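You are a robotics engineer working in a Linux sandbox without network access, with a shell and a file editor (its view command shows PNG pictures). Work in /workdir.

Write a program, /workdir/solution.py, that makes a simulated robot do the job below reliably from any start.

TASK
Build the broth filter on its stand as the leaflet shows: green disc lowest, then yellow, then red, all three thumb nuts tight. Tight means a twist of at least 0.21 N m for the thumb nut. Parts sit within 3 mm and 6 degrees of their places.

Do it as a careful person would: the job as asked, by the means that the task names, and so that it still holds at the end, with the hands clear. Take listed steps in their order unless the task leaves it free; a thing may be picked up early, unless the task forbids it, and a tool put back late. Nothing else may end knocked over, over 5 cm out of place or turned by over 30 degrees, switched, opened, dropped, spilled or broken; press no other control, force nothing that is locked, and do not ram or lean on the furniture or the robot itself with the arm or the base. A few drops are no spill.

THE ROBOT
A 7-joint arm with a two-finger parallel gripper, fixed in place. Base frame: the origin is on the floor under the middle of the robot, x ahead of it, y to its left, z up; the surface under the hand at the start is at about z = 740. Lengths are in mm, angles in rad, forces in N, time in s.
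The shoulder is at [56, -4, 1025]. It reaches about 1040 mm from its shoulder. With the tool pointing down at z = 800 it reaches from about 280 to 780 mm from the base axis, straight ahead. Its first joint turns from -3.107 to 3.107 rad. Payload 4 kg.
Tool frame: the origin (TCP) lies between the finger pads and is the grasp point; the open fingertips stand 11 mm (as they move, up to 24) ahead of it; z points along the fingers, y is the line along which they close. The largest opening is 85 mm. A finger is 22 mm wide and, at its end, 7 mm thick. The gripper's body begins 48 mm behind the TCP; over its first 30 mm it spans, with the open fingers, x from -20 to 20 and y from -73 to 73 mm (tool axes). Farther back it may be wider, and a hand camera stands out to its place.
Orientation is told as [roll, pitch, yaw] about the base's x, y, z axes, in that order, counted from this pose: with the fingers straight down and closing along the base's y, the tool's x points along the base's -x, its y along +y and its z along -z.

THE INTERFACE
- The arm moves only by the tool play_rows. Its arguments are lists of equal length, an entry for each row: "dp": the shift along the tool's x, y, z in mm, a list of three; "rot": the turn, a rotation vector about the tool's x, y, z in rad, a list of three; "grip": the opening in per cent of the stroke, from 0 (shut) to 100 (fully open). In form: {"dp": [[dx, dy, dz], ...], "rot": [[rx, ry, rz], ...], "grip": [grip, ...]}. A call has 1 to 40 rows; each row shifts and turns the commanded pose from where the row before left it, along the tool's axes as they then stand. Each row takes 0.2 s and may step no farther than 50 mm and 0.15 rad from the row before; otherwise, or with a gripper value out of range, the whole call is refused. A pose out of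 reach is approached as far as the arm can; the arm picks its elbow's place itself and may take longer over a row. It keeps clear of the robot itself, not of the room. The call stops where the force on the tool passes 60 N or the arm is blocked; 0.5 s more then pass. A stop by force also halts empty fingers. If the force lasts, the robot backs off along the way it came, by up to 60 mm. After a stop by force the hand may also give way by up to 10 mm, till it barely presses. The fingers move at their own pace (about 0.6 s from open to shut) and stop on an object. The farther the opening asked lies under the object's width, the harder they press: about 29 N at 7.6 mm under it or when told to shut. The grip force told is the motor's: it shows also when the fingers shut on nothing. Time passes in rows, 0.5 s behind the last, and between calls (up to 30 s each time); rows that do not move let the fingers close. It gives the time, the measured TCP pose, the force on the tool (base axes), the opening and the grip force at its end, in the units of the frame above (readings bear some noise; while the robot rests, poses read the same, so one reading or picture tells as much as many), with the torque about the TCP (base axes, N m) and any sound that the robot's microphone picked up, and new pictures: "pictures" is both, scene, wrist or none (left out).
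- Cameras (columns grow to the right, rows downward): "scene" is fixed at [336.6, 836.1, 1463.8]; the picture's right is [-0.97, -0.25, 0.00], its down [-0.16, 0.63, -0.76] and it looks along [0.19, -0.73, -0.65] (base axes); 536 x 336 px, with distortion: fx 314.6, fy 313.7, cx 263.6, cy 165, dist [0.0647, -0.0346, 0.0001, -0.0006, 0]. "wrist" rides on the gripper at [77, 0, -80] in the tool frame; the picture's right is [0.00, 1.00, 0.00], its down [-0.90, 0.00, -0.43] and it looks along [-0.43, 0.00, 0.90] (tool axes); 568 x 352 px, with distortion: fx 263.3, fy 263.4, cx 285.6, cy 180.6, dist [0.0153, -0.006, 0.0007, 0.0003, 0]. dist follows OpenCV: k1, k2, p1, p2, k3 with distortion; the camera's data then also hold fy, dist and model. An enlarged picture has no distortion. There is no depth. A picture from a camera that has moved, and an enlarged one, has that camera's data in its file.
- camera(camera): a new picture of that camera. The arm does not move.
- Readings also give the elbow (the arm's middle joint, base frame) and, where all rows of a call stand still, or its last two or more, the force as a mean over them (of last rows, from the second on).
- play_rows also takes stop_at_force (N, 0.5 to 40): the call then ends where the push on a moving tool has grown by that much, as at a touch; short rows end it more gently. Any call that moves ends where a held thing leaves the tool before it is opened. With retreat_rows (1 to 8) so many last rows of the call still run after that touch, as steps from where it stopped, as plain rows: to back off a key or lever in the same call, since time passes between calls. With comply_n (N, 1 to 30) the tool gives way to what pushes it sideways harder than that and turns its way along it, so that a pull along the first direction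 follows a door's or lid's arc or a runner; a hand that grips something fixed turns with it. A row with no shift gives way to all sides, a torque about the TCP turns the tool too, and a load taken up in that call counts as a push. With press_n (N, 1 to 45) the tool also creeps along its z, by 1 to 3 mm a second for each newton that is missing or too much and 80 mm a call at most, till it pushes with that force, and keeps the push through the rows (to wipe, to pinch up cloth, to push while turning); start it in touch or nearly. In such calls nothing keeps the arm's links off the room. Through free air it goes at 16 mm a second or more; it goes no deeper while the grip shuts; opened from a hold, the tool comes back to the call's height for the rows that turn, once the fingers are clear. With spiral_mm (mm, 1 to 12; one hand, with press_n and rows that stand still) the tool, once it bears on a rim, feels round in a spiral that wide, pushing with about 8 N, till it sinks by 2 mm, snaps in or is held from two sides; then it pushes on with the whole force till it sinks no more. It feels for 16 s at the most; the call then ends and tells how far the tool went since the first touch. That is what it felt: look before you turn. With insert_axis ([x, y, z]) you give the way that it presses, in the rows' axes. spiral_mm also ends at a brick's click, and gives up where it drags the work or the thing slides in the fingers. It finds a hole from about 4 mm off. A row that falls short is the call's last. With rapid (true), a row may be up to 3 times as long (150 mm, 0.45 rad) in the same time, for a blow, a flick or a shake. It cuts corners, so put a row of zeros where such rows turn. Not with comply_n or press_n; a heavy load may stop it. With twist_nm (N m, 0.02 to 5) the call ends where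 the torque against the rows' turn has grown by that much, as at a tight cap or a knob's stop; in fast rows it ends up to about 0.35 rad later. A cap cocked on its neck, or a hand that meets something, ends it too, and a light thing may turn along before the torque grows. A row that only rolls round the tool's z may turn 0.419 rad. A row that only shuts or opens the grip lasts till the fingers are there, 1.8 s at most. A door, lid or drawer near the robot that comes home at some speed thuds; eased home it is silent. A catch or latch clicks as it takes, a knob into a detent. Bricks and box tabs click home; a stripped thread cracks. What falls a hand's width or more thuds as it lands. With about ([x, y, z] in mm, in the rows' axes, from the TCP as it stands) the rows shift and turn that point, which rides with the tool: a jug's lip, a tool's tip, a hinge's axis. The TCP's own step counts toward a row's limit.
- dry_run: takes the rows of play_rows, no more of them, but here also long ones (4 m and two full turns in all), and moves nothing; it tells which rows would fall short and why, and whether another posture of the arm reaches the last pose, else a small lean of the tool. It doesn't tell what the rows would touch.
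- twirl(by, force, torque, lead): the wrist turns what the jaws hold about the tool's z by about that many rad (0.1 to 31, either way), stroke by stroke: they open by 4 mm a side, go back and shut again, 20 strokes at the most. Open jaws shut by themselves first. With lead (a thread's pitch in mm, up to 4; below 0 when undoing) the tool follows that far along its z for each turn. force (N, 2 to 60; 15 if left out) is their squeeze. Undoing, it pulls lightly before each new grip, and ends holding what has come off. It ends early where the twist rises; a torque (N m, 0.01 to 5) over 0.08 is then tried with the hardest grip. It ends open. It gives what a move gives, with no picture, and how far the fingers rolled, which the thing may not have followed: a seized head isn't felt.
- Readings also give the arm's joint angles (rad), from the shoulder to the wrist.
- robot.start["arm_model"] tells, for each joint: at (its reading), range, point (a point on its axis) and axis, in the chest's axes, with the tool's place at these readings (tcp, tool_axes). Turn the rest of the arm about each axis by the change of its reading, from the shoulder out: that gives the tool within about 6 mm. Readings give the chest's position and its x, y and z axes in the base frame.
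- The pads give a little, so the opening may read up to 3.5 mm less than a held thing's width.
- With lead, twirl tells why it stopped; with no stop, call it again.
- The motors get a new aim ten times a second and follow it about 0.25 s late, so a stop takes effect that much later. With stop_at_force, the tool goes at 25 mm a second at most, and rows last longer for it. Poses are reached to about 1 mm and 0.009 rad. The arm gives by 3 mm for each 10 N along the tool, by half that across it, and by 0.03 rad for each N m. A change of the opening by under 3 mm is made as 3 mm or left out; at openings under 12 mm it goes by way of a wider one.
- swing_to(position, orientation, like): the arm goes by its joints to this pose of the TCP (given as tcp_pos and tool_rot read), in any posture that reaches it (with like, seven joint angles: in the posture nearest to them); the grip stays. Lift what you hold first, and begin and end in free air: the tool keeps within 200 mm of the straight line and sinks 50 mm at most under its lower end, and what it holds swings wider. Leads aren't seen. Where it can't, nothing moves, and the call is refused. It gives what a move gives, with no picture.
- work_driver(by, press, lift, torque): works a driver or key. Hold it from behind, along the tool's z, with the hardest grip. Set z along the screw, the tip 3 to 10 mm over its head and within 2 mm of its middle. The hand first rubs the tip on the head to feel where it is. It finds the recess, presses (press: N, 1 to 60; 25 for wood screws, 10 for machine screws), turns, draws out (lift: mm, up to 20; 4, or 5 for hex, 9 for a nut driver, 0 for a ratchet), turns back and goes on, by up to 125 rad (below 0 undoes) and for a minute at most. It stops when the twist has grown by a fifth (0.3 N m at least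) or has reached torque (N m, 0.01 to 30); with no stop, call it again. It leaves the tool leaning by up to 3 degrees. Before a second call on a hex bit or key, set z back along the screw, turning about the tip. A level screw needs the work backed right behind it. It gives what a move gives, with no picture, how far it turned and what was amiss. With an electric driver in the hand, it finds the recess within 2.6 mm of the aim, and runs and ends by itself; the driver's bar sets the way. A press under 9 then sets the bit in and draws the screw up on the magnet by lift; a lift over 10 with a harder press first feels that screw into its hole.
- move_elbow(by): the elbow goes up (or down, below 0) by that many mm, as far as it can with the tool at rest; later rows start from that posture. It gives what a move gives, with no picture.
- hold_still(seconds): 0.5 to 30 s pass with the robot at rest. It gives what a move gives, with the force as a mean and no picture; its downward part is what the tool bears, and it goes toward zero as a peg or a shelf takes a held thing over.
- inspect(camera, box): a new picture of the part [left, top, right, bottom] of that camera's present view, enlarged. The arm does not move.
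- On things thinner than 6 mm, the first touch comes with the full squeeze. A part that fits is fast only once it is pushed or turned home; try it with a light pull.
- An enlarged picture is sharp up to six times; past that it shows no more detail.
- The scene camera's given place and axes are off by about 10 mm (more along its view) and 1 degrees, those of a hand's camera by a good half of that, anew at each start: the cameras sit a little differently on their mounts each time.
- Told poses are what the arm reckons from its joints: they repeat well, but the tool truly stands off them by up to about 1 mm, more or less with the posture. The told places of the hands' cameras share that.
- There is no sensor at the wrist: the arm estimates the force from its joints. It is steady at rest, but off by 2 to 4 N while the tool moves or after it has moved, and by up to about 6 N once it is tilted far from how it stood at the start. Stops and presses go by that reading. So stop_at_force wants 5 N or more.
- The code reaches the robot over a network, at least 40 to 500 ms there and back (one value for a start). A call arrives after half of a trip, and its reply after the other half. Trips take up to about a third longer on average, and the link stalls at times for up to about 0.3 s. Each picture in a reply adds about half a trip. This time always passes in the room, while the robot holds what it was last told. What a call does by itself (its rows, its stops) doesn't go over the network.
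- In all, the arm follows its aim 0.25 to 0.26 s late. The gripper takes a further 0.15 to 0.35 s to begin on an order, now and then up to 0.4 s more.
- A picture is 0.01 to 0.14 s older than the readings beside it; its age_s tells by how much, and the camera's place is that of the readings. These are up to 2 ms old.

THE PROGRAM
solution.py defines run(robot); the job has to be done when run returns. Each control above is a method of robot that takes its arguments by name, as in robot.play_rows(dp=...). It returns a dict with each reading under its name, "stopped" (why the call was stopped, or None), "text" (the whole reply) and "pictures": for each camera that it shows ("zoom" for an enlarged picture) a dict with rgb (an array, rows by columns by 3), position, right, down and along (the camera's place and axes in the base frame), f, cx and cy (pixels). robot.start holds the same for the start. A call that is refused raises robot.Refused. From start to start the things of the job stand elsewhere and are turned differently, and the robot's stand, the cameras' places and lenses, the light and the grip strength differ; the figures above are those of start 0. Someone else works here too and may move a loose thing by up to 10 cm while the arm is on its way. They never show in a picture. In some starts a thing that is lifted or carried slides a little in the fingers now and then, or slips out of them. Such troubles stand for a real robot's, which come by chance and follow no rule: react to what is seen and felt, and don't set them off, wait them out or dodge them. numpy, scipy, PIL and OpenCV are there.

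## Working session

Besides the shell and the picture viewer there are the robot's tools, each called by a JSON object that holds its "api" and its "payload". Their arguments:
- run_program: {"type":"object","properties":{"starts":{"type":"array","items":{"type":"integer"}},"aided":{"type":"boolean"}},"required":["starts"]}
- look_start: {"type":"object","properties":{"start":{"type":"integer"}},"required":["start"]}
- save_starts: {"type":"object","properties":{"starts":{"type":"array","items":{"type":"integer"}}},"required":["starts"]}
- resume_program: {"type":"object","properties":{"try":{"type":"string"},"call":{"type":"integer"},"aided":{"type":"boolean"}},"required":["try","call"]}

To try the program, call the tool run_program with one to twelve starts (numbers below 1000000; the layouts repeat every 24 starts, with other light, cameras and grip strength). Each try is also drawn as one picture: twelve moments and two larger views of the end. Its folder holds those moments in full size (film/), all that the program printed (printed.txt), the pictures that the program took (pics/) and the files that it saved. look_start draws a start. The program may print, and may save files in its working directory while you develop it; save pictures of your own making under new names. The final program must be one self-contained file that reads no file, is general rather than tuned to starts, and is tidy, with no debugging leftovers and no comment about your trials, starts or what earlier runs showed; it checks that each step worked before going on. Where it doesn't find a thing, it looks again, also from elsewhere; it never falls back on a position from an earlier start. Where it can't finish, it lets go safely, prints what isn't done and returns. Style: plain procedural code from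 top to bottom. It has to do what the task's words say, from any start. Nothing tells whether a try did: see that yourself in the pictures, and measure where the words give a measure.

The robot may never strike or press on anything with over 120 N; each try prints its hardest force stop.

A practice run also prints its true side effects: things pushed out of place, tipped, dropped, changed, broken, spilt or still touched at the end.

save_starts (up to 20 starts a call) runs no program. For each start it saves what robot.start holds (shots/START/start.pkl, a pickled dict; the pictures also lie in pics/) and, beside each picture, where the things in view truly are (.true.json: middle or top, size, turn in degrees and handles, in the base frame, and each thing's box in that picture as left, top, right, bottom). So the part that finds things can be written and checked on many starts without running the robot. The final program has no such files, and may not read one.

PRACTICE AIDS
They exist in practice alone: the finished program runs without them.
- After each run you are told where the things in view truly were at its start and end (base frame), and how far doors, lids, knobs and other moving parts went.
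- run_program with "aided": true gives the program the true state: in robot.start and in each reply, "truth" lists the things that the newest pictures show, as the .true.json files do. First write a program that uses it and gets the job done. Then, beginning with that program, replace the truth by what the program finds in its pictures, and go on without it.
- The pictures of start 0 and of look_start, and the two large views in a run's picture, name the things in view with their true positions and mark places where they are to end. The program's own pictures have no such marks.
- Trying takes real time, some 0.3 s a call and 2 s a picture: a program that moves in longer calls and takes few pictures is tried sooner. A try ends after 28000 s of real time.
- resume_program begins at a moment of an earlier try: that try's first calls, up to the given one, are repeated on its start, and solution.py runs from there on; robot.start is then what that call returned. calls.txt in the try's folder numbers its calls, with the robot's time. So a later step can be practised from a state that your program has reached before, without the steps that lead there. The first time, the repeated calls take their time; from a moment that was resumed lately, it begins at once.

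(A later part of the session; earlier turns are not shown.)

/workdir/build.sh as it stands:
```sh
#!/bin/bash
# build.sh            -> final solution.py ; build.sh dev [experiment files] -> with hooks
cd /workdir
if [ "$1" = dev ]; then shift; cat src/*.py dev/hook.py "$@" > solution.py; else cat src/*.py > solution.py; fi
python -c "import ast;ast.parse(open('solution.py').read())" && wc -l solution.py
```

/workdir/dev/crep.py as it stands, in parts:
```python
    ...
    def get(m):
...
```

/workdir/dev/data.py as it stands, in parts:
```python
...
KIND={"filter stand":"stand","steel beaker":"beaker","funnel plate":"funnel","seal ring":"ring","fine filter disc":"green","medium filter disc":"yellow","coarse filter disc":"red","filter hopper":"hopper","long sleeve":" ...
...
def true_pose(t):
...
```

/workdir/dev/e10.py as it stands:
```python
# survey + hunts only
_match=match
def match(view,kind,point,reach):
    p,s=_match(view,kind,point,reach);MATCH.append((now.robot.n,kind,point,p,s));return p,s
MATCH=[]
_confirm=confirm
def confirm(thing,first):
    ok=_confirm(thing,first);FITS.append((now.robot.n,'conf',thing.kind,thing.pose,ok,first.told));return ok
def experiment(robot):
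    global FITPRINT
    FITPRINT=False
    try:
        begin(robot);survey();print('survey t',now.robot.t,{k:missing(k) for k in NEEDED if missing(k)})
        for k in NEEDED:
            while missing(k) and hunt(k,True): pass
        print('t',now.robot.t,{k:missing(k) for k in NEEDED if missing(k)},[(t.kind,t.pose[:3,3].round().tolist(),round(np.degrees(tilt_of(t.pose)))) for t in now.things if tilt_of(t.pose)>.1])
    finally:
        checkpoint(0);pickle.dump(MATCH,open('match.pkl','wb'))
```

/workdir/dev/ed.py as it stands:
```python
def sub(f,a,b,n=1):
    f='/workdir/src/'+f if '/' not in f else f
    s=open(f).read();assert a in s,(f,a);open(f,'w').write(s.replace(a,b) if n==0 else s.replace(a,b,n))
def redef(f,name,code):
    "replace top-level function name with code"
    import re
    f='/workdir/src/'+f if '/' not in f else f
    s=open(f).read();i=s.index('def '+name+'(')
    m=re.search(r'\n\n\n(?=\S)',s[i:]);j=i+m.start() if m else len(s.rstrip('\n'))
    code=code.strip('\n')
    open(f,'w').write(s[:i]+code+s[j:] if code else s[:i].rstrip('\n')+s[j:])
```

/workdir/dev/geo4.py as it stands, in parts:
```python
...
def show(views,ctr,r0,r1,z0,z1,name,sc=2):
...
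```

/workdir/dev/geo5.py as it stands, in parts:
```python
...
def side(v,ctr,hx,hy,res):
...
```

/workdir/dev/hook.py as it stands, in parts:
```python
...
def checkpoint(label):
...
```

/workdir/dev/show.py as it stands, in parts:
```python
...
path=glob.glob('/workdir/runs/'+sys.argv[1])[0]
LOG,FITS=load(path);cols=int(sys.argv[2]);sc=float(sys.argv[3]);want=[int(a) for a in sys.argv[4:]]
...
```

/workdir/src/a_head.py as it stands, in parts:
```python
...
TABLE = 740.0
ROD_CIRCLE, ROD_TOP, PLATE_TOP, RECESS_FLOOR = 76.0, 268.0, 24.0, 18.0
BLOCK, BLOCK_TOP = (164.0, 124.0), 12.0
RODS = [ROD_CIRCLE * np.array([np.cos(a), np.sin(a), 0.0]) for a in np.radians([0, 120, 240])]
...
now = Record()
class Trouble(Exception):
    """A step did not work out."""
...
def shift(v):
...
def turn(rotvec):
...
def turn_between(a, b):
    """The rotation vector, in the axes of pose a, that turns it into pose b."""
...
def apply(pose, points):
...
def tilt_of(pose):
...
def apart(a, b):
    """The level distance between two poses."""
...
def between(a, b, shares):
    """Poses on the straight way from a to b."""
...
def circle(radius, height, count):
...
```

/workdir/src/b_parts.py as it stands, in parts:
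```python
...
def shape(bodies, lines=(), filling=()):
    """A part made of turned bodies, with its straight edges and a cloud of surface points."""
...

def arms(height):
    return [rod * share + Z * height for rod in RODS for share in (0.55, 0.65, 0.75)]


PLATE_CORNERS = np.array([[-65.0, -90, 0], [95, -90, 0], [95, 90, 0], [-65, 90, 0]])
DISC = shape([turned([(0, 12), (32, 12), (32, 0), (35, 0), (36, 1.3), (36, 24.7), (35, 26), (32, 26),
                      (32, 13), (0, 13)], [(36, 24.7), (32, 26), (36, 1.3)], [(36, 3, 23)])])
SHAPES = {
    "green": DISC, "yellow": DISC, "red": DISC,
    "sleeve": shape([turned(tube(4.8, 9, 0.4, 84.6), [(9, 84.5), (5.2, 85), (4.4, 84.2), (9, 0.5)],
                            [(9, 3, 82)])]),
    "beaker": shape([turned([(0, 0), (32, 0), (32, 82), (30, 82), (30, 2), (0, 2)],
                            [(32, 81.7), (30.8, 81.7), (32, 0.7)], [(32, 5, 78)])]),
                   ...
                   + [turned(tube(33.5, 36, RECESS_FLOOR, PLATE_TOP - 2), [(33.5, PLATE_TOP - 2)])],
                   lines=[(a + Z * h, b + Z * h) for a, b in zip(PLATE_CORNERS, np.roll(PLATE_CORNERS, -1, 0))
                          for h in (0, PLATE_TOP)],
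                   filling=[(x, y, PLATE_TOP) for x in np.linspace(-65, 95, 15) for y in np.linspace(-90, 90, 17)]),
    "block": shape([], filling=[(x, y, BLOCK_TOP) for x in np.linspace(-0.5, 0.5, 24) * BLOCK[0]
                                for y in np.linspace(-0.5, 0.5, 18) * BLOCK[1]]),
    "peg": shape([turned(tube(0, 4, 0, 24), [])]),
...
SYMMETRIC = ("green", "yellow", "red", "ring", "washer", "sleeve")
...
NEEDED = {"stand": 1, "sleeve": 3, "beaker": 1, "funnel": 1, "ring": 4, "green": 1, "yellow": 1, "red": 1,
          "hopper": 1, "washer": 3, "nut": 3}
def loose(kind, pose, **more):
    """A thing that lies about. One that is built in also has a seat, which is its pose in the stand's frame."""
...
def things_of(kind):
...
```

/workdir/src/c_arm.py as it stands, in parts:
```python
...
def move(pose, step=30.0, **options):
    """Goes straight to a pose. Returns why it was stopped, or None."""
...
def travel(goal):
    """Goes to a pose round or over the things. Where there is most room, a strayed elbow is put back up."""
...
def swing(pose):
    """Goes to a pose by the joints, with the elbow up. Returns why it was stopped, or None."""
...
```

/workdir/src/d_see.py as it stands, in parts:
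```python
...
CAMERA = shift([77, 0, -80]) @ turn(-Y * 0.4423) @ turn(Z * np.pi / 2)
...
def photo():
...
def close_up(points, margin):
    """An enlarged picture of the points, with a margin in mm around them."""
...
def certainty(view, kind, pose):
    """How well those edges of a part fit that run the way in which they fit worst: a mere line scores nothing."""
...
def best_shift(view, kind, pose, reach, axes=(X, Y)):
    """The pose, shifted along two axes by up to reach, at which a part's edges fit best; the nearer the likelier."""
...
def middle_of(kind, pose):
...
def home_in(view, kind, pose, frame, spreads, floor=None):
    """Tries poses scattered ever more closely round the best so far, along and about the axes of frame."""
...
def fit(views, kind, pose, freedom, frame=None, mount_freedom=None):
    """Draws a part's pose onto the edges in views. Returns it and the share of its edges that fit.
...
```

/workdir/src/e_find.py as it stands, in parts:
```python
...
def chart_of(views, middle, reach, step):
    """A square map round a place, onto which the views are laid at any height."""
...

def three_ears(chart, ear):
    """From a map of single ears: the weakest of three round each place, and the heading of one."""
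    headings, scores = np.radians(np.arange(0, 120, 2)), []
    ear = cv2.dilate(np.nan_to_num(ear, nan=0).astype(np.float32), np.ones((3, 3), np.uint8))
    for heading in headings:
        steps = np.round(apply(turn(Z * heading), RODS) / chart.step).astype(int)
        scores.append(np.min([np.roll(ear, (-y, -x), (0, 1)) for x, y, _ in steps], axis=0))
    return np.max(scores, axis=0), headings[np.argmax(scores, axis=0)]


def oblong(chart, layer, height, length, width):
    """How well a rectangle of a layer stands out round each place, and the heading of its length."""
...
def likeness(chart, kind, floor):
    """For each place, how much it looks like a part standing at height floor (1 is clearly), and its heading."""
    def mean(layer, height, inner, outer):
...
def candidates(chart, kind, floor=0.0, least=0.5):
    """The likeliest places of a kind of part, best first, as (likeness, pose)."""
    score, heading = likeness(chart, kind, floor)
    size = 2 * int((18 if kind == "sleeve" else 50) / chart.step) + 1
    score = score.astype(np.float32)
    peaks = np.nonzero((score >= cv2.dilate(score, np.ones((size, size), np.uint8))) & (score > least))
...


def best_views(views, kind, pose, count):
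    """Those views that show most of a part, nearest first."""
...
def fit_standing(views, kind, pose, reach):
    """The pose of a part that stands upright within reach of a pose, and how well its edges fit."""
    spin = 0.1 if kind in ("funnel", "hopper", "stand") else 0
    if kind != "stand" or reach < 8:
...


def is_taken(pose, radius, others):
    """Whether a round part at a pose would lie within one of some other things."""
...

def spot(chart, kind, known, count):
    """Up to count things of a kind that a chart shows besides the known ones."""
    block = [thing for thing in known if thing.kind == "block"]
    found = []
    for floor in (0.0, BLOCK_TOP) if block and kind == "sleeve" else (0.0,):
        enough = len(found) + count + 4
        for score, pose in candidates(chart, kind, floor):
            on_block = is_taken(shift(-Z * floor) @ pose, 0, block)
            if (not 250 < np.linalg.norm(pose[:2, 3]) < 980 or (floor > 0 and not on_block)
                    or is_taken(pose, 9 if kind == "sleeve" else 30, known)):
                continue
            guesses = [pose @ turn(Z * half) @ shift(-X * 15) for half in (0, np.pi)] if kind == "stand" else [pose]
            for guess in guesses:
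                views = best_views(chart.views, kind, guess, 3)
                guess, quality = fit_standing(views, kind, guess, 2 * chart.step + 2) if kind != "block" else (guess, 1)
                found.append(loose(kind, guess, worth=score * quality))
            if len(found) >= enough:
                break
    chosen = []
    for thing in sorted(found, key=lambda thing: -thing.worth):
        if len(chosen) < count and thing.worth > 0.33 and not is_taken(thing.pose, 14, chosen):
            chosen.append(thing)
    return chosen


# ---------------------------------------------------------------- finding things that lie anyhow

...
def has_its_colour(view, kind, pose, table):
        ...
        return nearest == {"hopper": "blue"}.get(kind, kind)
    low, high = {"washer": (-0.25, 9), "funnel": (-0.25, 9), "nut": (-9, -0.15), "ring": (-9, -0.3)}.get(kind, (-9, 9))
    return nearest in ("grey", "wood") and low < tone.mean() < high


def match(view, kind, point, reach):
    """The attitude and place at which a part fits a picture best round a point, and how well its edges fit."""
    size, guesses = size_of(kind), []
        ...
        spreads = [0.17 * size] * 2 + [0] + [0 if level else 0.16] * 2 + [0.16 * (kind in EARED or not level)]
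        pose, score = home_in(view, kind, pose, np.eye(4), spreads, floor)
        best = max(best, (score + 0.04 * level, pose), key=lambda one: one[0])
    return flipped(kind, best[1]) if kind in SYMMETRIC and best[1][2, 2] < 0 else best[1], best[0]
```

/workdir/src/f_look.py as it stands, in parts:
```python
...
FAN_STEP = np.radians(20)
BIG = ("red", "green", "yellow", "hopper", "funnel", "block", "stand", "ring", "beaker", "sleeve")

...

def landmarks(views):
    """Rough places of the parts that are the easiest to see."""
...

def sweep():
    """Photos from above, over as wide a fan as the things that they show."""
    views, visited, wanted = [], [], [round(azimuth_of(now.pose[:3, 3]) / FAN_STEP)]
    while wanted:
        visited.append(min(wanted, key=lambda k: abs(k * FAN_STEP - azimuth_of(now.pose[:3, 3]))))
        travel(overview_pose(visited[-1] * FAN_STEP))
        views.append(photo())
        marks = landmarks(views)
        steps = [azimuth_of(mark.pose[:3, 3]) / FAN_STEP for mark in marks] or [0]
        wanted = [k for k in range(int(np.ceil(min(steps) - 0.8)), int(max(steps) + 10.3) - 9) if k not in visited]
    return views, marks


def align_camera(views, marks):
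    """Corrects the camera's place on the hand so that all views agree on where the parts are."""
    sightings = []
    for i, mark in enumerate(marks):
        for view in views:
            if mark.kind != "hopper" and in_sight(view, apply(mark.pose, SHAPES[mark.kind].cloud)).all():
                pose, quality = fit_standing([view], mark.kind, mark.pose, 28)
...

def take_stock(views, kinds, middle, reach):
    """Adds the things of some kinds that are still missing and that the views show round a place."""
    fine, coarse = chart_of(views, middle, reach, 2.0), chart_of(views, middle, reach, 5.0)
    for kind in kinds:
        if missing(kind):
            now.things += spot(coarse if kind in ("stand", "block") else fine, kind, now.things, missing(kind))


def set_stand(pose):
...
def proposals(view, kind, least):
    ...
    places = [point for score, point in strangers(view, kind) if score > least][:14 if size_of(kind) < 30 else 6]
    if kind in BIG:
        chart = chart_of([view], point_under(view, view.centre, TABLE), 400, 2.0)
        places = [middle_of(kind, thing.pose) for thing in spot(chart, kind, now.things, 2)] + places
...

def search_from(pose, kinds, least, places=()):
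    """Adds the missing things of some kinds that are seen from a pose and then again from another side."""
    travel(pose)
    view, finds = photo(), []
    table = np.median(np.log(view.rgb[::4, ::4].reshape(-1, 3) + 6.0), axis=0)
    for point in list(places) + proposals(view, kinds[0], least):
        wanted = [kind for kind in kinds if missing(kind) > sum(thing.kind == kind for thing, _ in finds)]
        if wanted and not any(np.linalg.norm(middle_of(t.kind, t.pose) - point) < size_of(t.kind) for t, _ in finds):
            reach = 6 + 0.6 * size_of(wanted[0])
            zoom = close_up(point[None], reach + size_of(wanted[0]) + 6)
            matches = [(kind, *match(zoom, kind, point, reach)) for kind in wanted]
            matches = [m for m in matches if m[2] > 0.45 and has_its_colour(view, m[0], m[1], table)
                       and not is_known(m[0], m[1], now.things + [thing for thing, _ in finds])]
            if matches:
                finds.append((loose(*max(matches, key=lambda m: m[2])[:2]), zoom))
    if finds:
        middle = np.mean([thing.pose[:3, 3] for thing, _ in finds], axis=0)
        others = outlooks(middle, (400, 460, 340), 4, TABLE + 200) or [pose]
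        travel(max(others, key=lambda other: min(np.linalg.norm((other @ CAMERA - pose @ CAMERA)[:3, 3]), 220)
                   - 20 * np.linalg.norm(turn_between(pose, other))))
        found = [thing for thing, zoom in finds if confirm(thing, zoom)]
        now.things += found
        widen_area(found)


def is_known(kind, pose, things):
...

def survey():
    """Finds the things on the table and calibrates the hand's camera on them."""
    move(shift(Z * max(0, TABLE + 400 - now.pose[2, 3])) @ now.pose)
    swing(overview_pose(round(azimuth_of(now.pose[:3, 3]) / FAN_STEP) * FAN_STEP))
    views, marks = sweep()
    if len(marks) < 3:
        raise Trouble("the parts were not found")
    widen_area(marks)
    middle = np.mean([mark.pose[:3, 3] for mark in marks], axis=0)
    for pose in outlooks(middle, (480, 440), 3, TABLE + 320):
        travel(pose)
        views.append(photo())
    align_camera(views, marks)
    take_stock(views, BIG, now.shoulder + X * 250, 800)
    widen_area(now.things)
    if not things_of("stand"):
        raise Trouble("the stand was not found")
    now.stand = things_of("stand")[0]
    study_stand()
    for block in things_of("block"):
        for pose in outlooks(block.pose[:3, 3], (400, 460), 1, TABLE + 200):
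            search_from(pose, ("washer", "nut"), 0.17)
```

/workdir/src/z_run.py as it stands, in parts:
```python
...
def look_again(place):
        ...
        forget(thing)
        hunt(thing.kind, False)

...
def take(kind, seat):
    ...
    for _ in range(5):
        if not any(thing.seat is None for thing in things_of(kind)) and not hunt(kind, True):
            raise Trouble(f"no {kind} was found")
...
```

View /tmp/m.png

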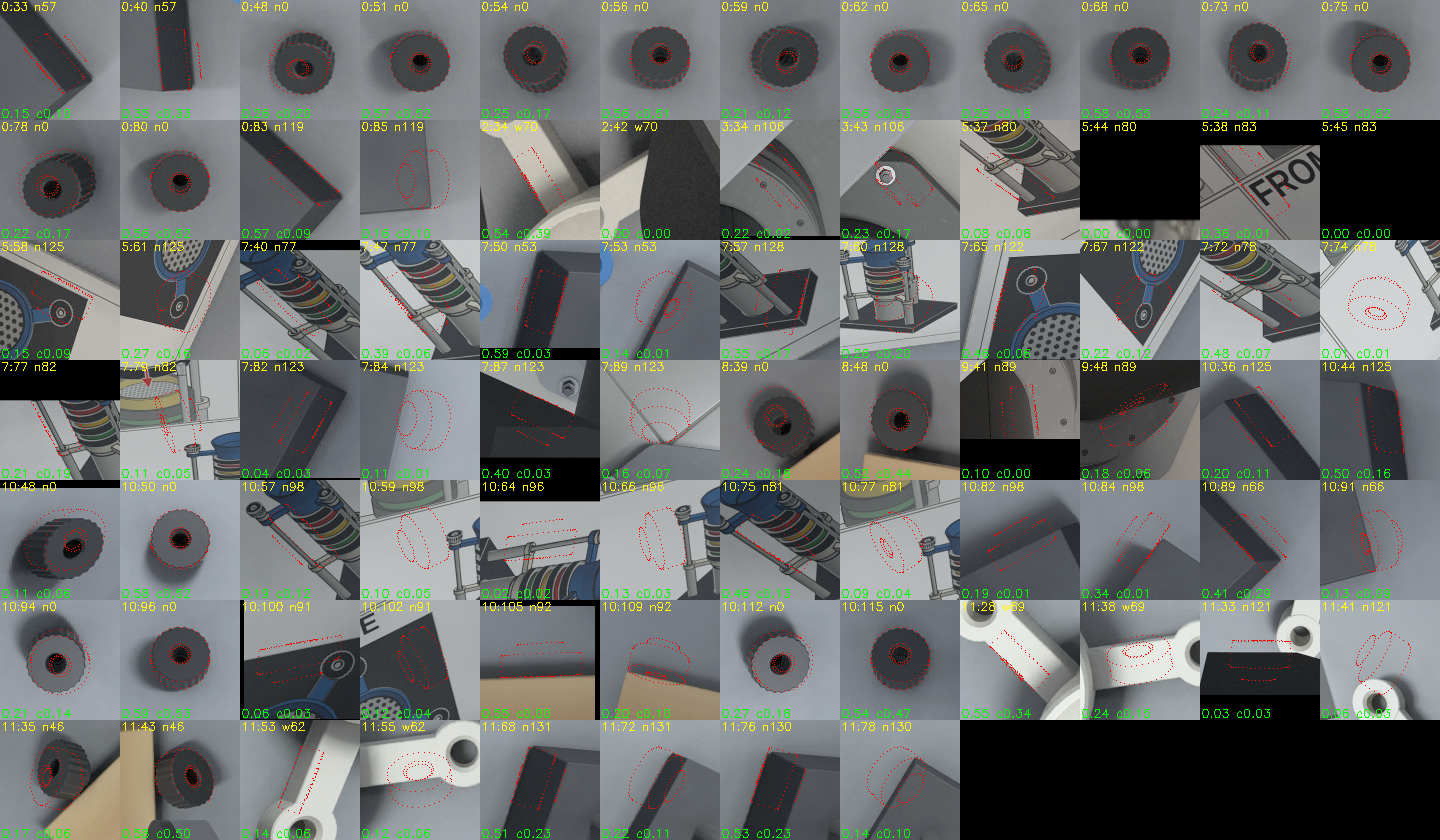

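```bash
cd /workdir
python - <<'EOF'
import sys;sys.path.insert(0,'dev')
from ed import *
redef('e_find.py','three_ears','''
def three_ears(chart, ear):
    """From a map of single ears: the weakest of three round each place, and the heading of one."""
    ear = cv2.dilate(np.nan_to_num(ear, nan=0).astype(np.float32), np.ones((3, 3), np.uint8))
    best, headings = np.full_like(ear, -1), np.zeros_like(ear)
    for heading in np.radians(np.arange(0, 120, 2)):
        steps = np.round(apply(turn(Z * heading), RODS) / chart.step).astype(int)
        score = np.min([np.roll(ear, (-y, -x), (0, 1)) for x, y, _ in steps], axis=0)
        headings[score > best], best = heading, np.maximum(score, best)
    return best, headings
''')
sub('e_find.py','''    score, heading = likeness(chart, kind, floor)
''','''    score, heading = likeness(chart, kind, floor)
    chart.laid = {}
''')
redef('e_find.py','spot','''
def spot(chart, kind, known, count):
    """Up to count things of a kind that a chart shows besides the known ones. Sleeves stand on their block."""
    block, found = [thing for thing in known if thing.kind == "block"], []
    floor = BLOCK_TOP if kind == "sleeve" else 0.0
    for score, pose in candidates(chart, kind, floor):
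        if (not 250 < np.linalg.norm(pose[:2, 3]) < 980 or is_taken(pose, 9 if floor else 30, known)
                or (floor and not is_taken(shift(-Z * floor) @ pose, 0, block))):
            continue
        for guess in [pose @ turn(Z * half) @ shift(-X * 15) for half in (0, np.pi)] if kind == "stand" else [pose]:
            views = best_views(chart.views, kind, guess, 3)
            guess, quality = fit_standing(views, kind, guess, 2 * chart.step + 2) if kind != "block" else (guess, 1)
            found.append(loose(kind, guess, worth=score * quality))
        if len(found) >= count + 4:
            break
    return best_of([thing for thing in found if thing.worth > 0.33], 14)[:count]


def best_of(things, spacing):
    """Some finds, best first, without those that a better one stands in the way of."""
    chosen = []
    for thing in sorted(things, key=lambda thing: -thing.worth):
        if not is_taken(thing.pose, spacing, chosen):
            chosen.append(thing)
    return chosen
''')
sub('e_find.py','''        pose, score = home_in(view, kind, pose, np.eye(4), spreads, floor)
        best = max(best, (score + 0.04 * level, pose), key=lambda one: one[0])
    return flipped(kind, best[1]) if kind in SYMMETRIC and best[1][2, 2] < 0 else best[1], best[0]''',
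'''        pose, score = home_in(view, kind, pose, np.eye(4), spreads, floor)
        score = (score + certainty(view, kind, pose)) / 2 + 0.06 * level + 0.06 * (pose[2, 2] > 0)
        best = max(best, (score, pose), key=lambda one: one[0])
    pose = flipped(kind, best[1]) if kind in SYMMETRIC and best[1][2, 2] < 0 else best[1]
    return pose, certainty(view, kind, pose)''')
sub('e_find.py','fits a picture best round a point, and how well its edges fit.','fits a picture best round a point, and how certain that is.')
sub('e_find.py','"nut": (-9, -0.15)','"nut": (-9, 0.15)')
redef('f_look.py','landmarks','''
def landmarks(view):
    """Rough places of the things in a photo that are the easiest to see."""
    middle, found = point_under(view, view.centre, TABLE), []
    fine, coarse = chart_of([view], middle, 600, 3.0), chart_of([view], middle, 600, 6.0)
    for kind in ("red", "green", "yellow", "hopper", "funnel", "ring", "block"):
        found += [loose(kind, pose, worth=score) for score, pose in
                  candidates(coarse if kind == "block" else fine, kind, least=0.75)
                  if 250 < np.linalg.norm(pose[:2, 3]) < 980]
    return found
''')
redef('f_look.py','sweep','''
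def sweep():
    """Photos from above, over as wide a fan as the things that they show."""
    views, seen, visited, wanted = [], [], [], [round(azimuth_of(now.pose[:3, 3]) / FAN_STEP)]
    while wanted:
        visited.append(min(wanted, key=lambda k: abs(k * FAN_STEP - azimuth_of(now.pose[:3, 3]))))
        travel(overview_pose(visited[-1] * FAN_STEP))
        views.append(photo())
        seen, marks = seen + landmarks(views[-1]), []
        for kind in sorted({mark.kind for mark in seen}):
            marks += [mark for mark in best_of(seen, 45) if mark.kind == kind][:NEEDED.get(kind, 1)]
        steps = [azimuth_of(mark.pose[:3, 3]) / FAN_STEP for mark in marks] or [0, 1]
        wanted = [k for k in range(-5, 7) if min(steps) - 0.4 < k < max(steps) + 0.4 + (len(marks) < 5)
                  and k not in visited]
    return views, marks
''')
sub('f_look.py','if mark.kind != "hopper" and in_sight','if mark.kind in SYMMETRIC and in_sight')
redef('f_look.py','take_stock','''
def take_stock(views, kinds, middle, reach):
    """Adds the things of some kinds that are still missing and that the views show round a place."""
    for kind in kinds:
        if missing(kind):
            chart = chart_of(views, middle, reach, 5.0 if kind in ("stand", "block") else 2.0)
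            now.things += spot(chart, kind, now.things, missing(kind))
''')
redef('f_look.py','confirm','''
def confirm(thing):
    """Looks at a find from a second side. Tells whether it shows there as well."""
    kind, view = thing.kind, look_at(thing.kind, thing.pose, 14)
    tilting = 0 if abs(thing.pose[2, 2]) > 0.9999 else 0.06
    pose = best_shift(view, kind, thing.pose, 8)
    pose = home_in(view, kind, pose, np.eye(4), [1, 1, 0, tilting, tilting, 0.02 + tilting])[0]
    thing.pose = between(thing.pose, pose, [0.5])[0]
    return certainty(view, kind, pose) > 0.33
''')
redef('f_look.py','search_from','''
def search_from(pose, kinds, least, places=()):
    """Adds the missing things of some kinds that are seen from a pose and then again from another side."""
    travel(pose)
    view, finds = photo(), []
    table = np.median(np.log(view.rgb[::4, ::4].reshape(-1, 3) + 6.0), axis=0)
    for point in list(places) + proposals(view, kinds[0], least):
        wanted = [kind for kind in kinds if missing(kind) > sum(thing.kind == kind for thing in finds)]
        if wanted and not any(np.linalg.norm(middle_of(t.kind, t.pose) - point) < 1.5 * size_of(t.kind) for t in finds):
            reach = 6 + 0.6 * size_of(wanted[0])
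            zoom = close_up(point[None], reach + size_of(wanted[0]) + 6)
            matches = [(kind, *match(zoom, kind, point, reach)) for kind in wanted]
            matches = [m for m in matches if m[2] > 0.36 and has_its_colour(view, m[0], m[1], table)
                       and not is_known(m[0], m[1], now.things + finds)]
            if matches:
                finds.append(loose(*max(matches, key=lambda m: m[2])[:2]))
    if finds:
        middle = np.mean([thing.pose[:3, 3] for thing in finds], axis=0)
        others = outlooks(middle, (400, 460, 340), 4, TABLE + 200) or [pose]
        travel(max(others, key=lambda other: min(np.linalg.norm((other @ CAMERA - pose @ CAMERA)[:3, 3]), 220)
                   - 20 * np.linalg.norm(turn_between(pose, other))))
        found = [thing for thing in finds if confirm(thing)]
        now.things += found
        widen_area(found)
''')
redef('f_look.py','survey','''
def survey():
    """Finds the things on the table and calibrates the hand's camera on them."""
    move(shift(Z * max(0, TABLE + 400 - now.pose[2, 3])) @ now.pose)
    now.things, now.mount, now.doubt = [], np.eye(4), 10.0
    swing(overview_pose(round(azimuth_of(now.pose[:3, 3]) / FAN_STEP) * FAN_STEP))
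    views, marks = sweep()
    if len(marks) < 4:
        raise Trouble("the parts were not found")
    widen_area(marks)
    middle = np.mean([mark.pose[:3, 3] for mark in marks], axis=0)
    for pose in outlooks(middle, (480, 440), 3, TABLE + 320):
        travel(pose)
        views.append(photo())
    align_camera(views, marks)
    take_stock(views, BIG, middle, 660)
    widen_area(now.things)
    if not things_of("stand"):
        raise Trouble("the stand was not found")
    now.stand, views = things_of("stand")[0], []
    study_stand()
    for block in things_of("block"):
        for pose in outlooks(block.pose[:3, 3], (400, 460), 3, TABLE + 200):
            travel(pose)
            views.append(photo())
        take_stock(views, ["sleeve"], block.pose[:3, 3], 130)
    for kinds in [(kind,) for kind in BIG + ("sleeve",) if kind in GRIPS] + [("washer", "nut")]:
        while any(missing(kind) for kind in kinds) and hunt(kinds, True):
            pass
''')
sub('f_look.py','"ring", "beaker", "sleeve")','"ring", "beaker")')
redef('f_look.py','hunt','''
def hunt(kinds, far):
    """Looks for missing parts round where one was last seen, and if far is set over all the table."""
    kind = kinds[0]
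    near = now.last_seen.get(kind, (things_of("block") + [now.stand])[0].pose[:3, 3])
    grid = np.stack(np.meshgrid(np.arange(-700, 900, 200.0), np.arange(-800, 900, 200.0), [TABLE]), -1).reshape(-1, 3)
    grid = grid[cKDTree(now.spread).query(grid[:, :2])[0] < 120]
    targets = [near] + sorted(grid, key=lambda point: np.linalg.norm(point - near)) * far
    tops = [middle_of(t.kind, t.pose)[2] + SHAPES[t.kind].height / 2 for t in now.things
            if t.seat is not None and apart(t.pose, now.stand.pose) < 20]
    places = [now.stand.pose[:3, 3] * [1, 1, 0] + Z * (max(tops) - 3)] if tops and kind in BIG else []
    before = len(now.things)
    for number, target in enumerate(targets):
        on_stand = places if number == 0 and apart(shift(near), now.stand.pose) < 130 else []
        for pose in outlooks(target, (400, 460, 340), 1 if number else 3, TABLE + 200):
            search_from(pose, kinds, 0.08 if size_of(kind) < 30 else 0.015, on_stand)
            if not any(missing(kind) for kind in kinds):
                break
        if len(now.things) > before:
            return True
    return False
''')
sub('f_look.py','    if kind in BIG:\n        chart','    if kind in BIG + ("sleeve",):\n        chart')
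sub('z_run.py','hunt(thing.kind, False)','hunt((thing.kind,), False)')
sub('z_run.py','not hunt(kind, True)','not hunt((kind,), True)')
open('dev/e10.py','w').write('''# survey + hunts only
import resource
_match=match
def match(view,kind,point,reach):
    p,s=_match(view,kind,point,reach);MATCH.append((now.robot.n,kind,point,p,s));return p,s
MATCH=[]
_confirm=confirm
def confirm(thing):
    ok=_confirm(thing);FITS.append((now.robot.n,'conf',thing.kind,thing.pose,ok));return ok
_sweep=sweep
def sweep():
    v,m=_sweep();print('fan',[round(np.degrees(azimuth_of(x.tool[:3,3]))) for x in v],''.join(t.kind[0] for t in m));return v,m
def experiment(robot):
    global FITPRINT
    FITPRINT=False
    try:
        begin(robot);survey()
        print({k:missing(k) for k in NEEDED if missing(k)},[(t.kind,t.pose[:3,3].round().tolist(),round(np.degrees(tilt_of(t.pose)))) for t in now.things if tilt_of(t.pose)>.1],resource.getrusage(0).ru_maxrss//1000,'MB')
    finally:
        checkpoint(0);pickle.dump(MATCH,open('match.pkl','wb'))
''')
EOF
cat > dev/t_land.py <<'EOF'
exec(open('/workdir/dev/data.py').read())
import time,resource
for s in range(24):
    views,zooms,T,start=survey(s);now.doubt=10.;out=[]
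    TP=[true_pose(t) for t in T if t['name'] in KIND];t0=time.process_time();seen=[]
    for v in views:
        L=landmarks(v);seen+=L
        w=''
        for m in L:
            ok=m.kind=='block' or any(k==m.kind and apart(p,m.pose)<35 for k,p in TP)
            w+=m.kind[0] if ok else f'[{m.kind}{m.pose[:2,3].round()}{m.worth:.2f}]'
        out.append(f'{np.degrees(azimuth_of(v.tool[:3,3])):.0f}:{w}')
    print(s,' '.join(out),[(m.pose[:2,3].round().tolist(),round(float(m.worth),2)) for m in best_of(seen,45) if m.kind=='block'],round(time.process_time()-t0,1))
print(resource.getrusage(0).ru_maxrss//1000)
EOF
python dev/t_land.py
```

```text
0 -40:b -20:rhf[ring[651. 205.]0.82][ring[ 312. -107.]0.81]b -0:rghr[ring[506. 449.]0.86][ring[647. 203.]0.82] 20:rgyrrr[ring[504. 446.]0.87] 40:rgyrrrrbb [([454.0, -307.0], 1.24), ([663.0, 603.0], 1.0), ([465.0, 849.0], 0.91)] 4.4
1 60:rgrrr[ring[126. 594.]0.91]b 40:rghrr[ring[253. 196.]0.80]b 20:hfr[ring[865. 233.]0.98][ring[433. 110.]0.87]b 0:[ring[866. 247.]1.07][ring[329.   4.]0.84]b 80:rgyrrrbb 100:rgyrb [([632.0, 40.0], 1.28), ([-229.0, 907.0], 1.1), ([113.0, 853.0], 0.97)] 5.1
2 40:ghrrr[ring[113. 683.]0.76]b 20:hf[ring[773. 357.]0.76]b 0:h[ring[769. 363.]0.86]b 60:rghrrrr[ring[115. 677.]0.77] 80:rgyrrr 100:gyrrb [([638.0, 129.0], 1.27), ([83.0, 875.0], 0.79)] 5.1
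3 20:hrrb -0:f[ring[790. 263.]0.85]b 40:yrrb 60:rgyrr[ring[147. 567.]0.81]r[ring[294. 399.]0.76] 80:gyrrrbbb [([676.0, 11.0], 1.27), ([139.0, 803.0], 0.81), ([-203.0, 899.0], 0.78), ([-149.0, 839.0], 0.77)] 4.3
4 0:f[ring[812. 270.]1.05][ring[332.   3.]0.88]b 20:hb 40:ghr[ring[162. 605.]0.83][ring[237. 209.]0.77]b 60:rgrrr[ring[163. 599.]0.89][ring[298. 428.]0.88]b 80:gyrrrrbbb [([687.0, 41.0], 1.27), ([-172.0, 869.0], 0.93), ([-256.0, 923.0], 0.91), ([134.0, 821.0], 0.79)] 4.3
5 80:gyrrrr[ring[ 90. 637.]0.77]bb 60:rgrrrr[ring[254. 299.]0.86][ring[ 92. 644.]0.85] 40:rghfrr[ring[260. 293.]0.93][ring[ 95. 638.]0.76][ring[251. 191.]0.76] 20:fb 0:[ring[745. 315.]0.85]b 100:gyrrrb [([590.0, 96.0], 1.28), ([62.0, 861.0], 1.1), ([-228.0, 916.0], 1.09)] 5.1
6 0:[ring[791. 266.]0.99]b 20:yfb 40:yhrr[ring[395. 186.]0.77] 60:gyrrrr[ring[ 83. 709.]0.83] 80:rgyrrrr[ring[ 87. 704.]0.87] 100:gyrrr[ring[ 87. 699.]0.79] [([556.0, 119.0], 1.27)] 5.1
7 -0:h[ring[884. 249.]0.83]b 20:hrb 40:rghr[ring[393. 254.]0.92][ring[210. 608.]0.80]b 60:gyhrrrb 80:grrrrbb [([690.0, 56.0], 1.27), ([-113.0, 873.0], 1.14), ([175.0, 831.0], 0.85)] 4.3
8 80:rgyrrrbb 60:rgrr[ring[135. 624.]0.87] 40:rghrr[ring[269. 178.]0.97][ring[137. 619.]0.83]b 20:rhfrrb -0:[ring[804. 260.]0.84]b [([653.0, 61.0], 1.27), ([-189.0, 881.0], 1.08), ([105.0, 839.0], 0.85)] 4.2
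9 60:rgrrr[ring[498. 416.]0.87][ring[156. 581.]0.82] 40:rghr[ring[251. 191.]0.88][ring[152. 590.]0.87][ring[497. 416.]0.76]b 20:rh[ring[901. 187.]0.76][ring[508.  85.]0.75]b 0:rf[ring[896. 197.]0.97][ring[323.   2.]0.84][ring[503. 416.]0.80]b 80:rgyrrrr[ring[501. 416.]0.90]bbb [([683.0, 35.0], 1.28), ([-219.0, 914.0], 0.93), ([-165.0, 854.0], 0.93), ([141.0, 806.0], 0.81)] 4.2
10 40:rr[ring[253. 190.]0.83]b 20:h[ring[313. 103.]0.79][ring[472.  73.]0.75]b -0:[ring[883. 161.]0.98]b 60:rgrrr[ring[146. 556.]0.91][ring[296. 421.]0.88] 80:gyrrrbbb [([685.0, 47.0], 1.28), ([-216.0, 901.0], 0.88), ([-156.0, 841.0], 0.87), ([144.0, 799.0], 0.85)] 4.2
11 20:hrrb -0:hf[ring[886. 175.]0.78][ring[325.  -5.]0.77]b 40:rghrrr[ring[266. 275.]1.08][ring[236. 209.]0.84][ring[269. 605.]0.78]bb 60:rgyhrr[ring[260. 278.]1.16][ring[188. 356.]0.78] 80:gyrrbbb [([701.0, -41.0], 1.27), ([-112.0, 803.0], 0.87), ([-238.0, 911.0], 0.85), ([155.0, 698.0], 0.77)] 4.2
12 -40:hrr[ring[ 263. -179.]0.80]b -60:hf[ring[ 711. -525.]0.92][ring[ 180. -249.]0.86]b -20:rrb -0:ryrr[ring[343.  61.]1.05][ring[505. -11.]0.94]b 20:gyrrr[ring[343.  63.]0.95][ring[478. 192.]0.85]bbb 40:rrbb [([441.0, -563.0], 1.29), ([511.0, 696.0], 1.07), ([613.0, 460.0], 0.88), ([434.0, 609.0], 0.87), ([619.0, 360.0], 0.75)] 5.0
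13 -0:[ring[742. 329.]0.91]b 20:rgh[ring[749. 316.]0.81][ring[383. 535.]0.77][ring[314. 103.]0.76]b 40:rghrr[ring[388. 535.]0.81]b 60:rgrrrb 80:rgyrrr[ring[389. 543.]0.79]bb 100:rgrr[ring[398. 547.]0.84]b [([640.0, 44.0], 1.27), ([-193.0, 879.0], 1.02), ([110.0, 844.0], 0.95)] 5.2
14 60:rgrrr[ring[ 69. 626.]0.81] 40:hrrb 20:fb 0:b 80:gyrrrrbb 100:gyrrrb [([627.0, 83.0], 1.27), ([64.0, 875.0], 1.12), ([-221.0, 920.0], 1.1)] 5.2
15 100:gyrrrb 80:gyrrrr[ring[ 97. 637.]0.78]bb 60:rghrrrr[ring[ 97. 634.]0.87][ring[298. 319.]0.79] 40:rghrr[ring[296. 316.]0.91]b 20:hfb -0:[ring[845. 252.]0.91]b [([641.0, 109.0], 1.27), ([82.0, 874.0], 0.77), ([-203.0, 919.0], 0.76)] 5.1
16 -0:[ring[777. 311.]0.94]b 20:hf[ring[778. 291.]0.88]b 40:rghr[ring[285. 219.]1.03]b 60:rgrrr[ring[291. 214.]1.05][ring[144. 577.]0.87]b 80:gyrrrrbb [([636.0, 35.0], 1.27), ([-246.0, 894.0], 0.97), ([102.0, 846.0], 0.92)] 4.3
17 -0:rrr -20:hrb -40:hfb -60:[ring[ 185. -249.]0.83][ring[ 698. -549.]0.75]b 20:gyrrbb 40:gyrrbb [([446.0, -516.0], 1.27), ([519.0, 677.0], 0.93), ([441.0, 659.0], 0.86)] 5.3
18 40:rghr[ring[333. 283.]0.98][ring[111. 646.]0.77]b 20:hf[ring[323.  53.]1.05]b 0:[ring[334.  -4.]0.86]b 60:rgrrr[ring[326. 292.]1.05][ring[104. 652.]0.81]b 80:gyrrrrb 100:grrrb [([620.0, 86.0], 1.27), ([98.0, 881.0], 0.98), ([-219.0, 920.0], 0.95)] 5.0
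19 60:rghrrr[ring[251. 373.]0.91][ring[287. 619.]0.77] 40:ghrrr[ring[286. 632.]0.87]b 20:hfrrb -0:h[ring[920. 244.]0.98]b 80:gyrrrbb [([704.0, 61.0], 1.27), ([-137.0, 885.0], 1.07), ([169.0, 837.0], 0.92)] 4.2
20 -0:h[ring[872. 257.]0.89]b 20:rhf[ring[353. 552.]0.79]b 40:rghrr[ring[347. 555.]0.81][ring[239. 630.]0.80]b 60:rghrrrr 80:rgyrrrbb [([668.0, 93.0], 1.27), ([-184.0, 914.0], 0.92), ([110.0, 842.0], 0.77)] 4.2
21 60:gyrrrr 40:rgyrrrr[ring[407. 167.]0.93] 20:rgyrrr[ring[412. 165.]0.97][ring[553. 588.]0.76] 0:hfrb -20:b [([535.0, -161.0], 1.25)] 4.1
22 -0:hb -20:[ring[876. 150.]0.86]b 20:hrb 40:rgrr[ring[343. 385.]0.89][ring[277. 589.]0.76]bb 60:rgyrrr[ring[339. 385.]0.76]b 80:gyrrrb [([712.0, 1.0], 1.27), ([-110.0, 806.0], 0.8), ([202.0, 745.0], 0.76)] 4.9
23 20:rhrr[ring[345. 195.]0.99]b 0:hf[ring[898. 180.]0.88]b 40:rhrrr[ring[346. 195.]1.04][ring[229. 207.]0.85]bbb 60:gyrrr[ring[221. 210.]0.84][ring[215. 489.]0.80][ring[179. 363.]0.77] 80:gyrrrbbb [([708.0, -18.0], 1.28), ([-117.0, 809.0], 0.86), ([177.0, 767.0], 0.82), ([-255.0, 923.0], 0.79)] 4.1
226
```

```bash
cd /workdir && python - <<'EOF'
import sys;sys.path.insert(0,'dev')
from ed import *
sub('b_parts.py','''DISC = shape(''','''BLOCK_CORNERS = np.array([[-1, -1, 0], [1, -1, 0], [1, 1, 0], [-1, 1, 0]]) * [*BLOCK, 0] / 2
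DISC = shape(''')
sub('b_parts.py','''def arms(height):''','''def sides(corners, height):
    return list(zip(corners + Z * height, np.roll(corners, -1, 0) + Z * height))


def arms(height):''')
sub('b_parts.py','''lines=[(a + Z * h, b + Z * h) for a, b in zip(PLATE_CORNERS, np.roll(PLATE_CORNERS, -1, 0))
                          for h in (0, PLATE_TOP)],''','''lines=sides(PLATE_CORNERS, 0) + sides(PLATE_CORNERS, PLATE_TOP),''')
sub('b_parts.py','''shape([], filling=[(x, y, BLOCK_TOP) for x in np.linspace(-0.5, 0.5, 24) * BLOCK[0]
                                for y in np.linspace(-0.5, 0.5, 18) * BLOCK[1]]),''','''shape([], lines=sides(BLOCK_CORNERS, BLOCK_TOP),
                   filling=[(x, y, BLOCK_TOP) for x in np.linspace(-0.5, 0.5, 24) * BLOCK[0]
                            for y in np.linspace(-0.5, 0.5, 18) * BLOCK[1]]),''')
sub('e_find.py','if kind in ("funnel", "hopper", "stand") else 0','if kind in ("funnel", "hopper", "stand", "block") else 0')
sub('e_find.py','fit_standing(views, kind, guess, 2 * chart.step + 2) if kind != "block" else (guess, 1)','fit_standing(views, kind, guess, 2 * chart.step + 2)')
EOF
cat > dev/t_land2.py <<'EOF'
exec(open('/workdir/dev/data.py').read())
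import time,collections
R=collections.defaultdict(list)
for s in range(24):
    views,zooms,T,start=survey(s);now.doubt=10.
    TP=[true_pose(t) for t in T if t['name'] in KIND]
    sl=np.mean([p[:3,3] for k,p in TP if k=='sleeve'],0)
    for v in views:
        middle=point_under(v, v.centre, TABLE)
        fine, coarse = chart_of([v], middle, 600, 3.0), chart_of([v], middle, 600, 6.0)
        for kind in ("red", "green", "yellow", "hopper", "funnel", "ring", "block"):
            for score,pose in candidates(coarse if kind == "block" else fine, kind, least=0.5)[:6]:
                if not 250 < np.linalg.norm(pose[:2, 3]) < 980: continue
                ok=apart(pose,shift(sl))<90 if kind=='block' else any(k==kind and apart(p,pose)<35 for k,p in TP)
                p=home_in(v,kind,pose,np.eye(4),[3,3,0,0,0,0.03*(kind not in SYMMETRIC)])[0]
                R[kind,ok].append((score,certainty(v,kind,p)))
pickle.dump(R,open('/tmp/R.pkl','wb'))
im=np.full((400,7*260,3),255,'u1')
for i,kind in enumerate(("red", "green", "yellow", "hopper", "funnel", "ring", "block")):
    cv2.putText(im,kind,(i*260+5,15),0,.5,(0,0,0));cv2.line(im,(i*260,0),(i*260,400),(0,0,0))
    for y in np.arange(0,1,.1): cv2.line(im,(i*260,int(399-y*400)),(i*260+260,int(399-y*400)),(220,220,220))
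    for x in (.75,1,1.25): cv2.line(im,(i*260+int((x-.5)*230),0),(i*260+int((x-.5)*230),400),(220,220,220))
    for ok in (True,False):
        for a,b in R[kind,ok]: cv2.circle(im,(i*260+int((a-.5)*230),int(399-b*400)),2,(0,160,0) if ok else (0,0,255),-1)
cv2.imwrite('/tmp/m.png',im)
EOF
python dev/t_land2.py
```

```text
(no output)
```

View /tmp/m.png

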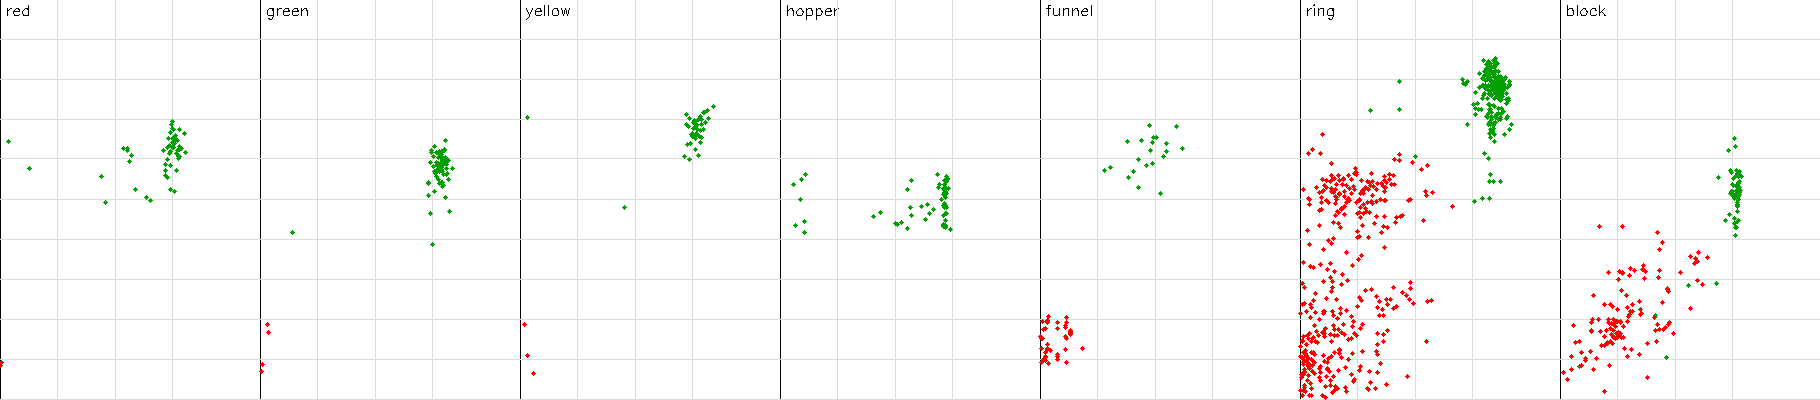

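```bash
cd /workdir && python - <<'EOF'
import sys;sys.path.insert(0,'dev')
from ed import *
redef('f_look.py','landmarks','''
def landmarks(view):
    """Rough places of the things in a photo that are the easiest to see."""
    middle, found = point_under(view, view.centre, TABLE), []
    fine, coarse = chart_of([view], middle, 600, 3.0), chart_of([view], middle, 600, 6.0)
    for kind in ("red", "green", "yellow", "hopper", "funnel", "ring", "block"):
        chart, least = coarse if kind == "block" else fine, 1.18 if kind in ("ring", "block") else 0.5
        for score, pose in candidates(chart, kind, 0, least)[:6]:
            pose = home_in(view, kind, pose, np.eye(4), [3, 3, 0, 0, 0, 0.03])[0]
            if 250 < np.linalg.norm(pose[:2, 3]) < 980 and certainty(view, kind, pose) > 0.33:
                found.append(loose(kind, pose, worth=score))
    return found
''')
EOF
./build.sh dev dev/e10.py
```

```text
1987 solution.py
```

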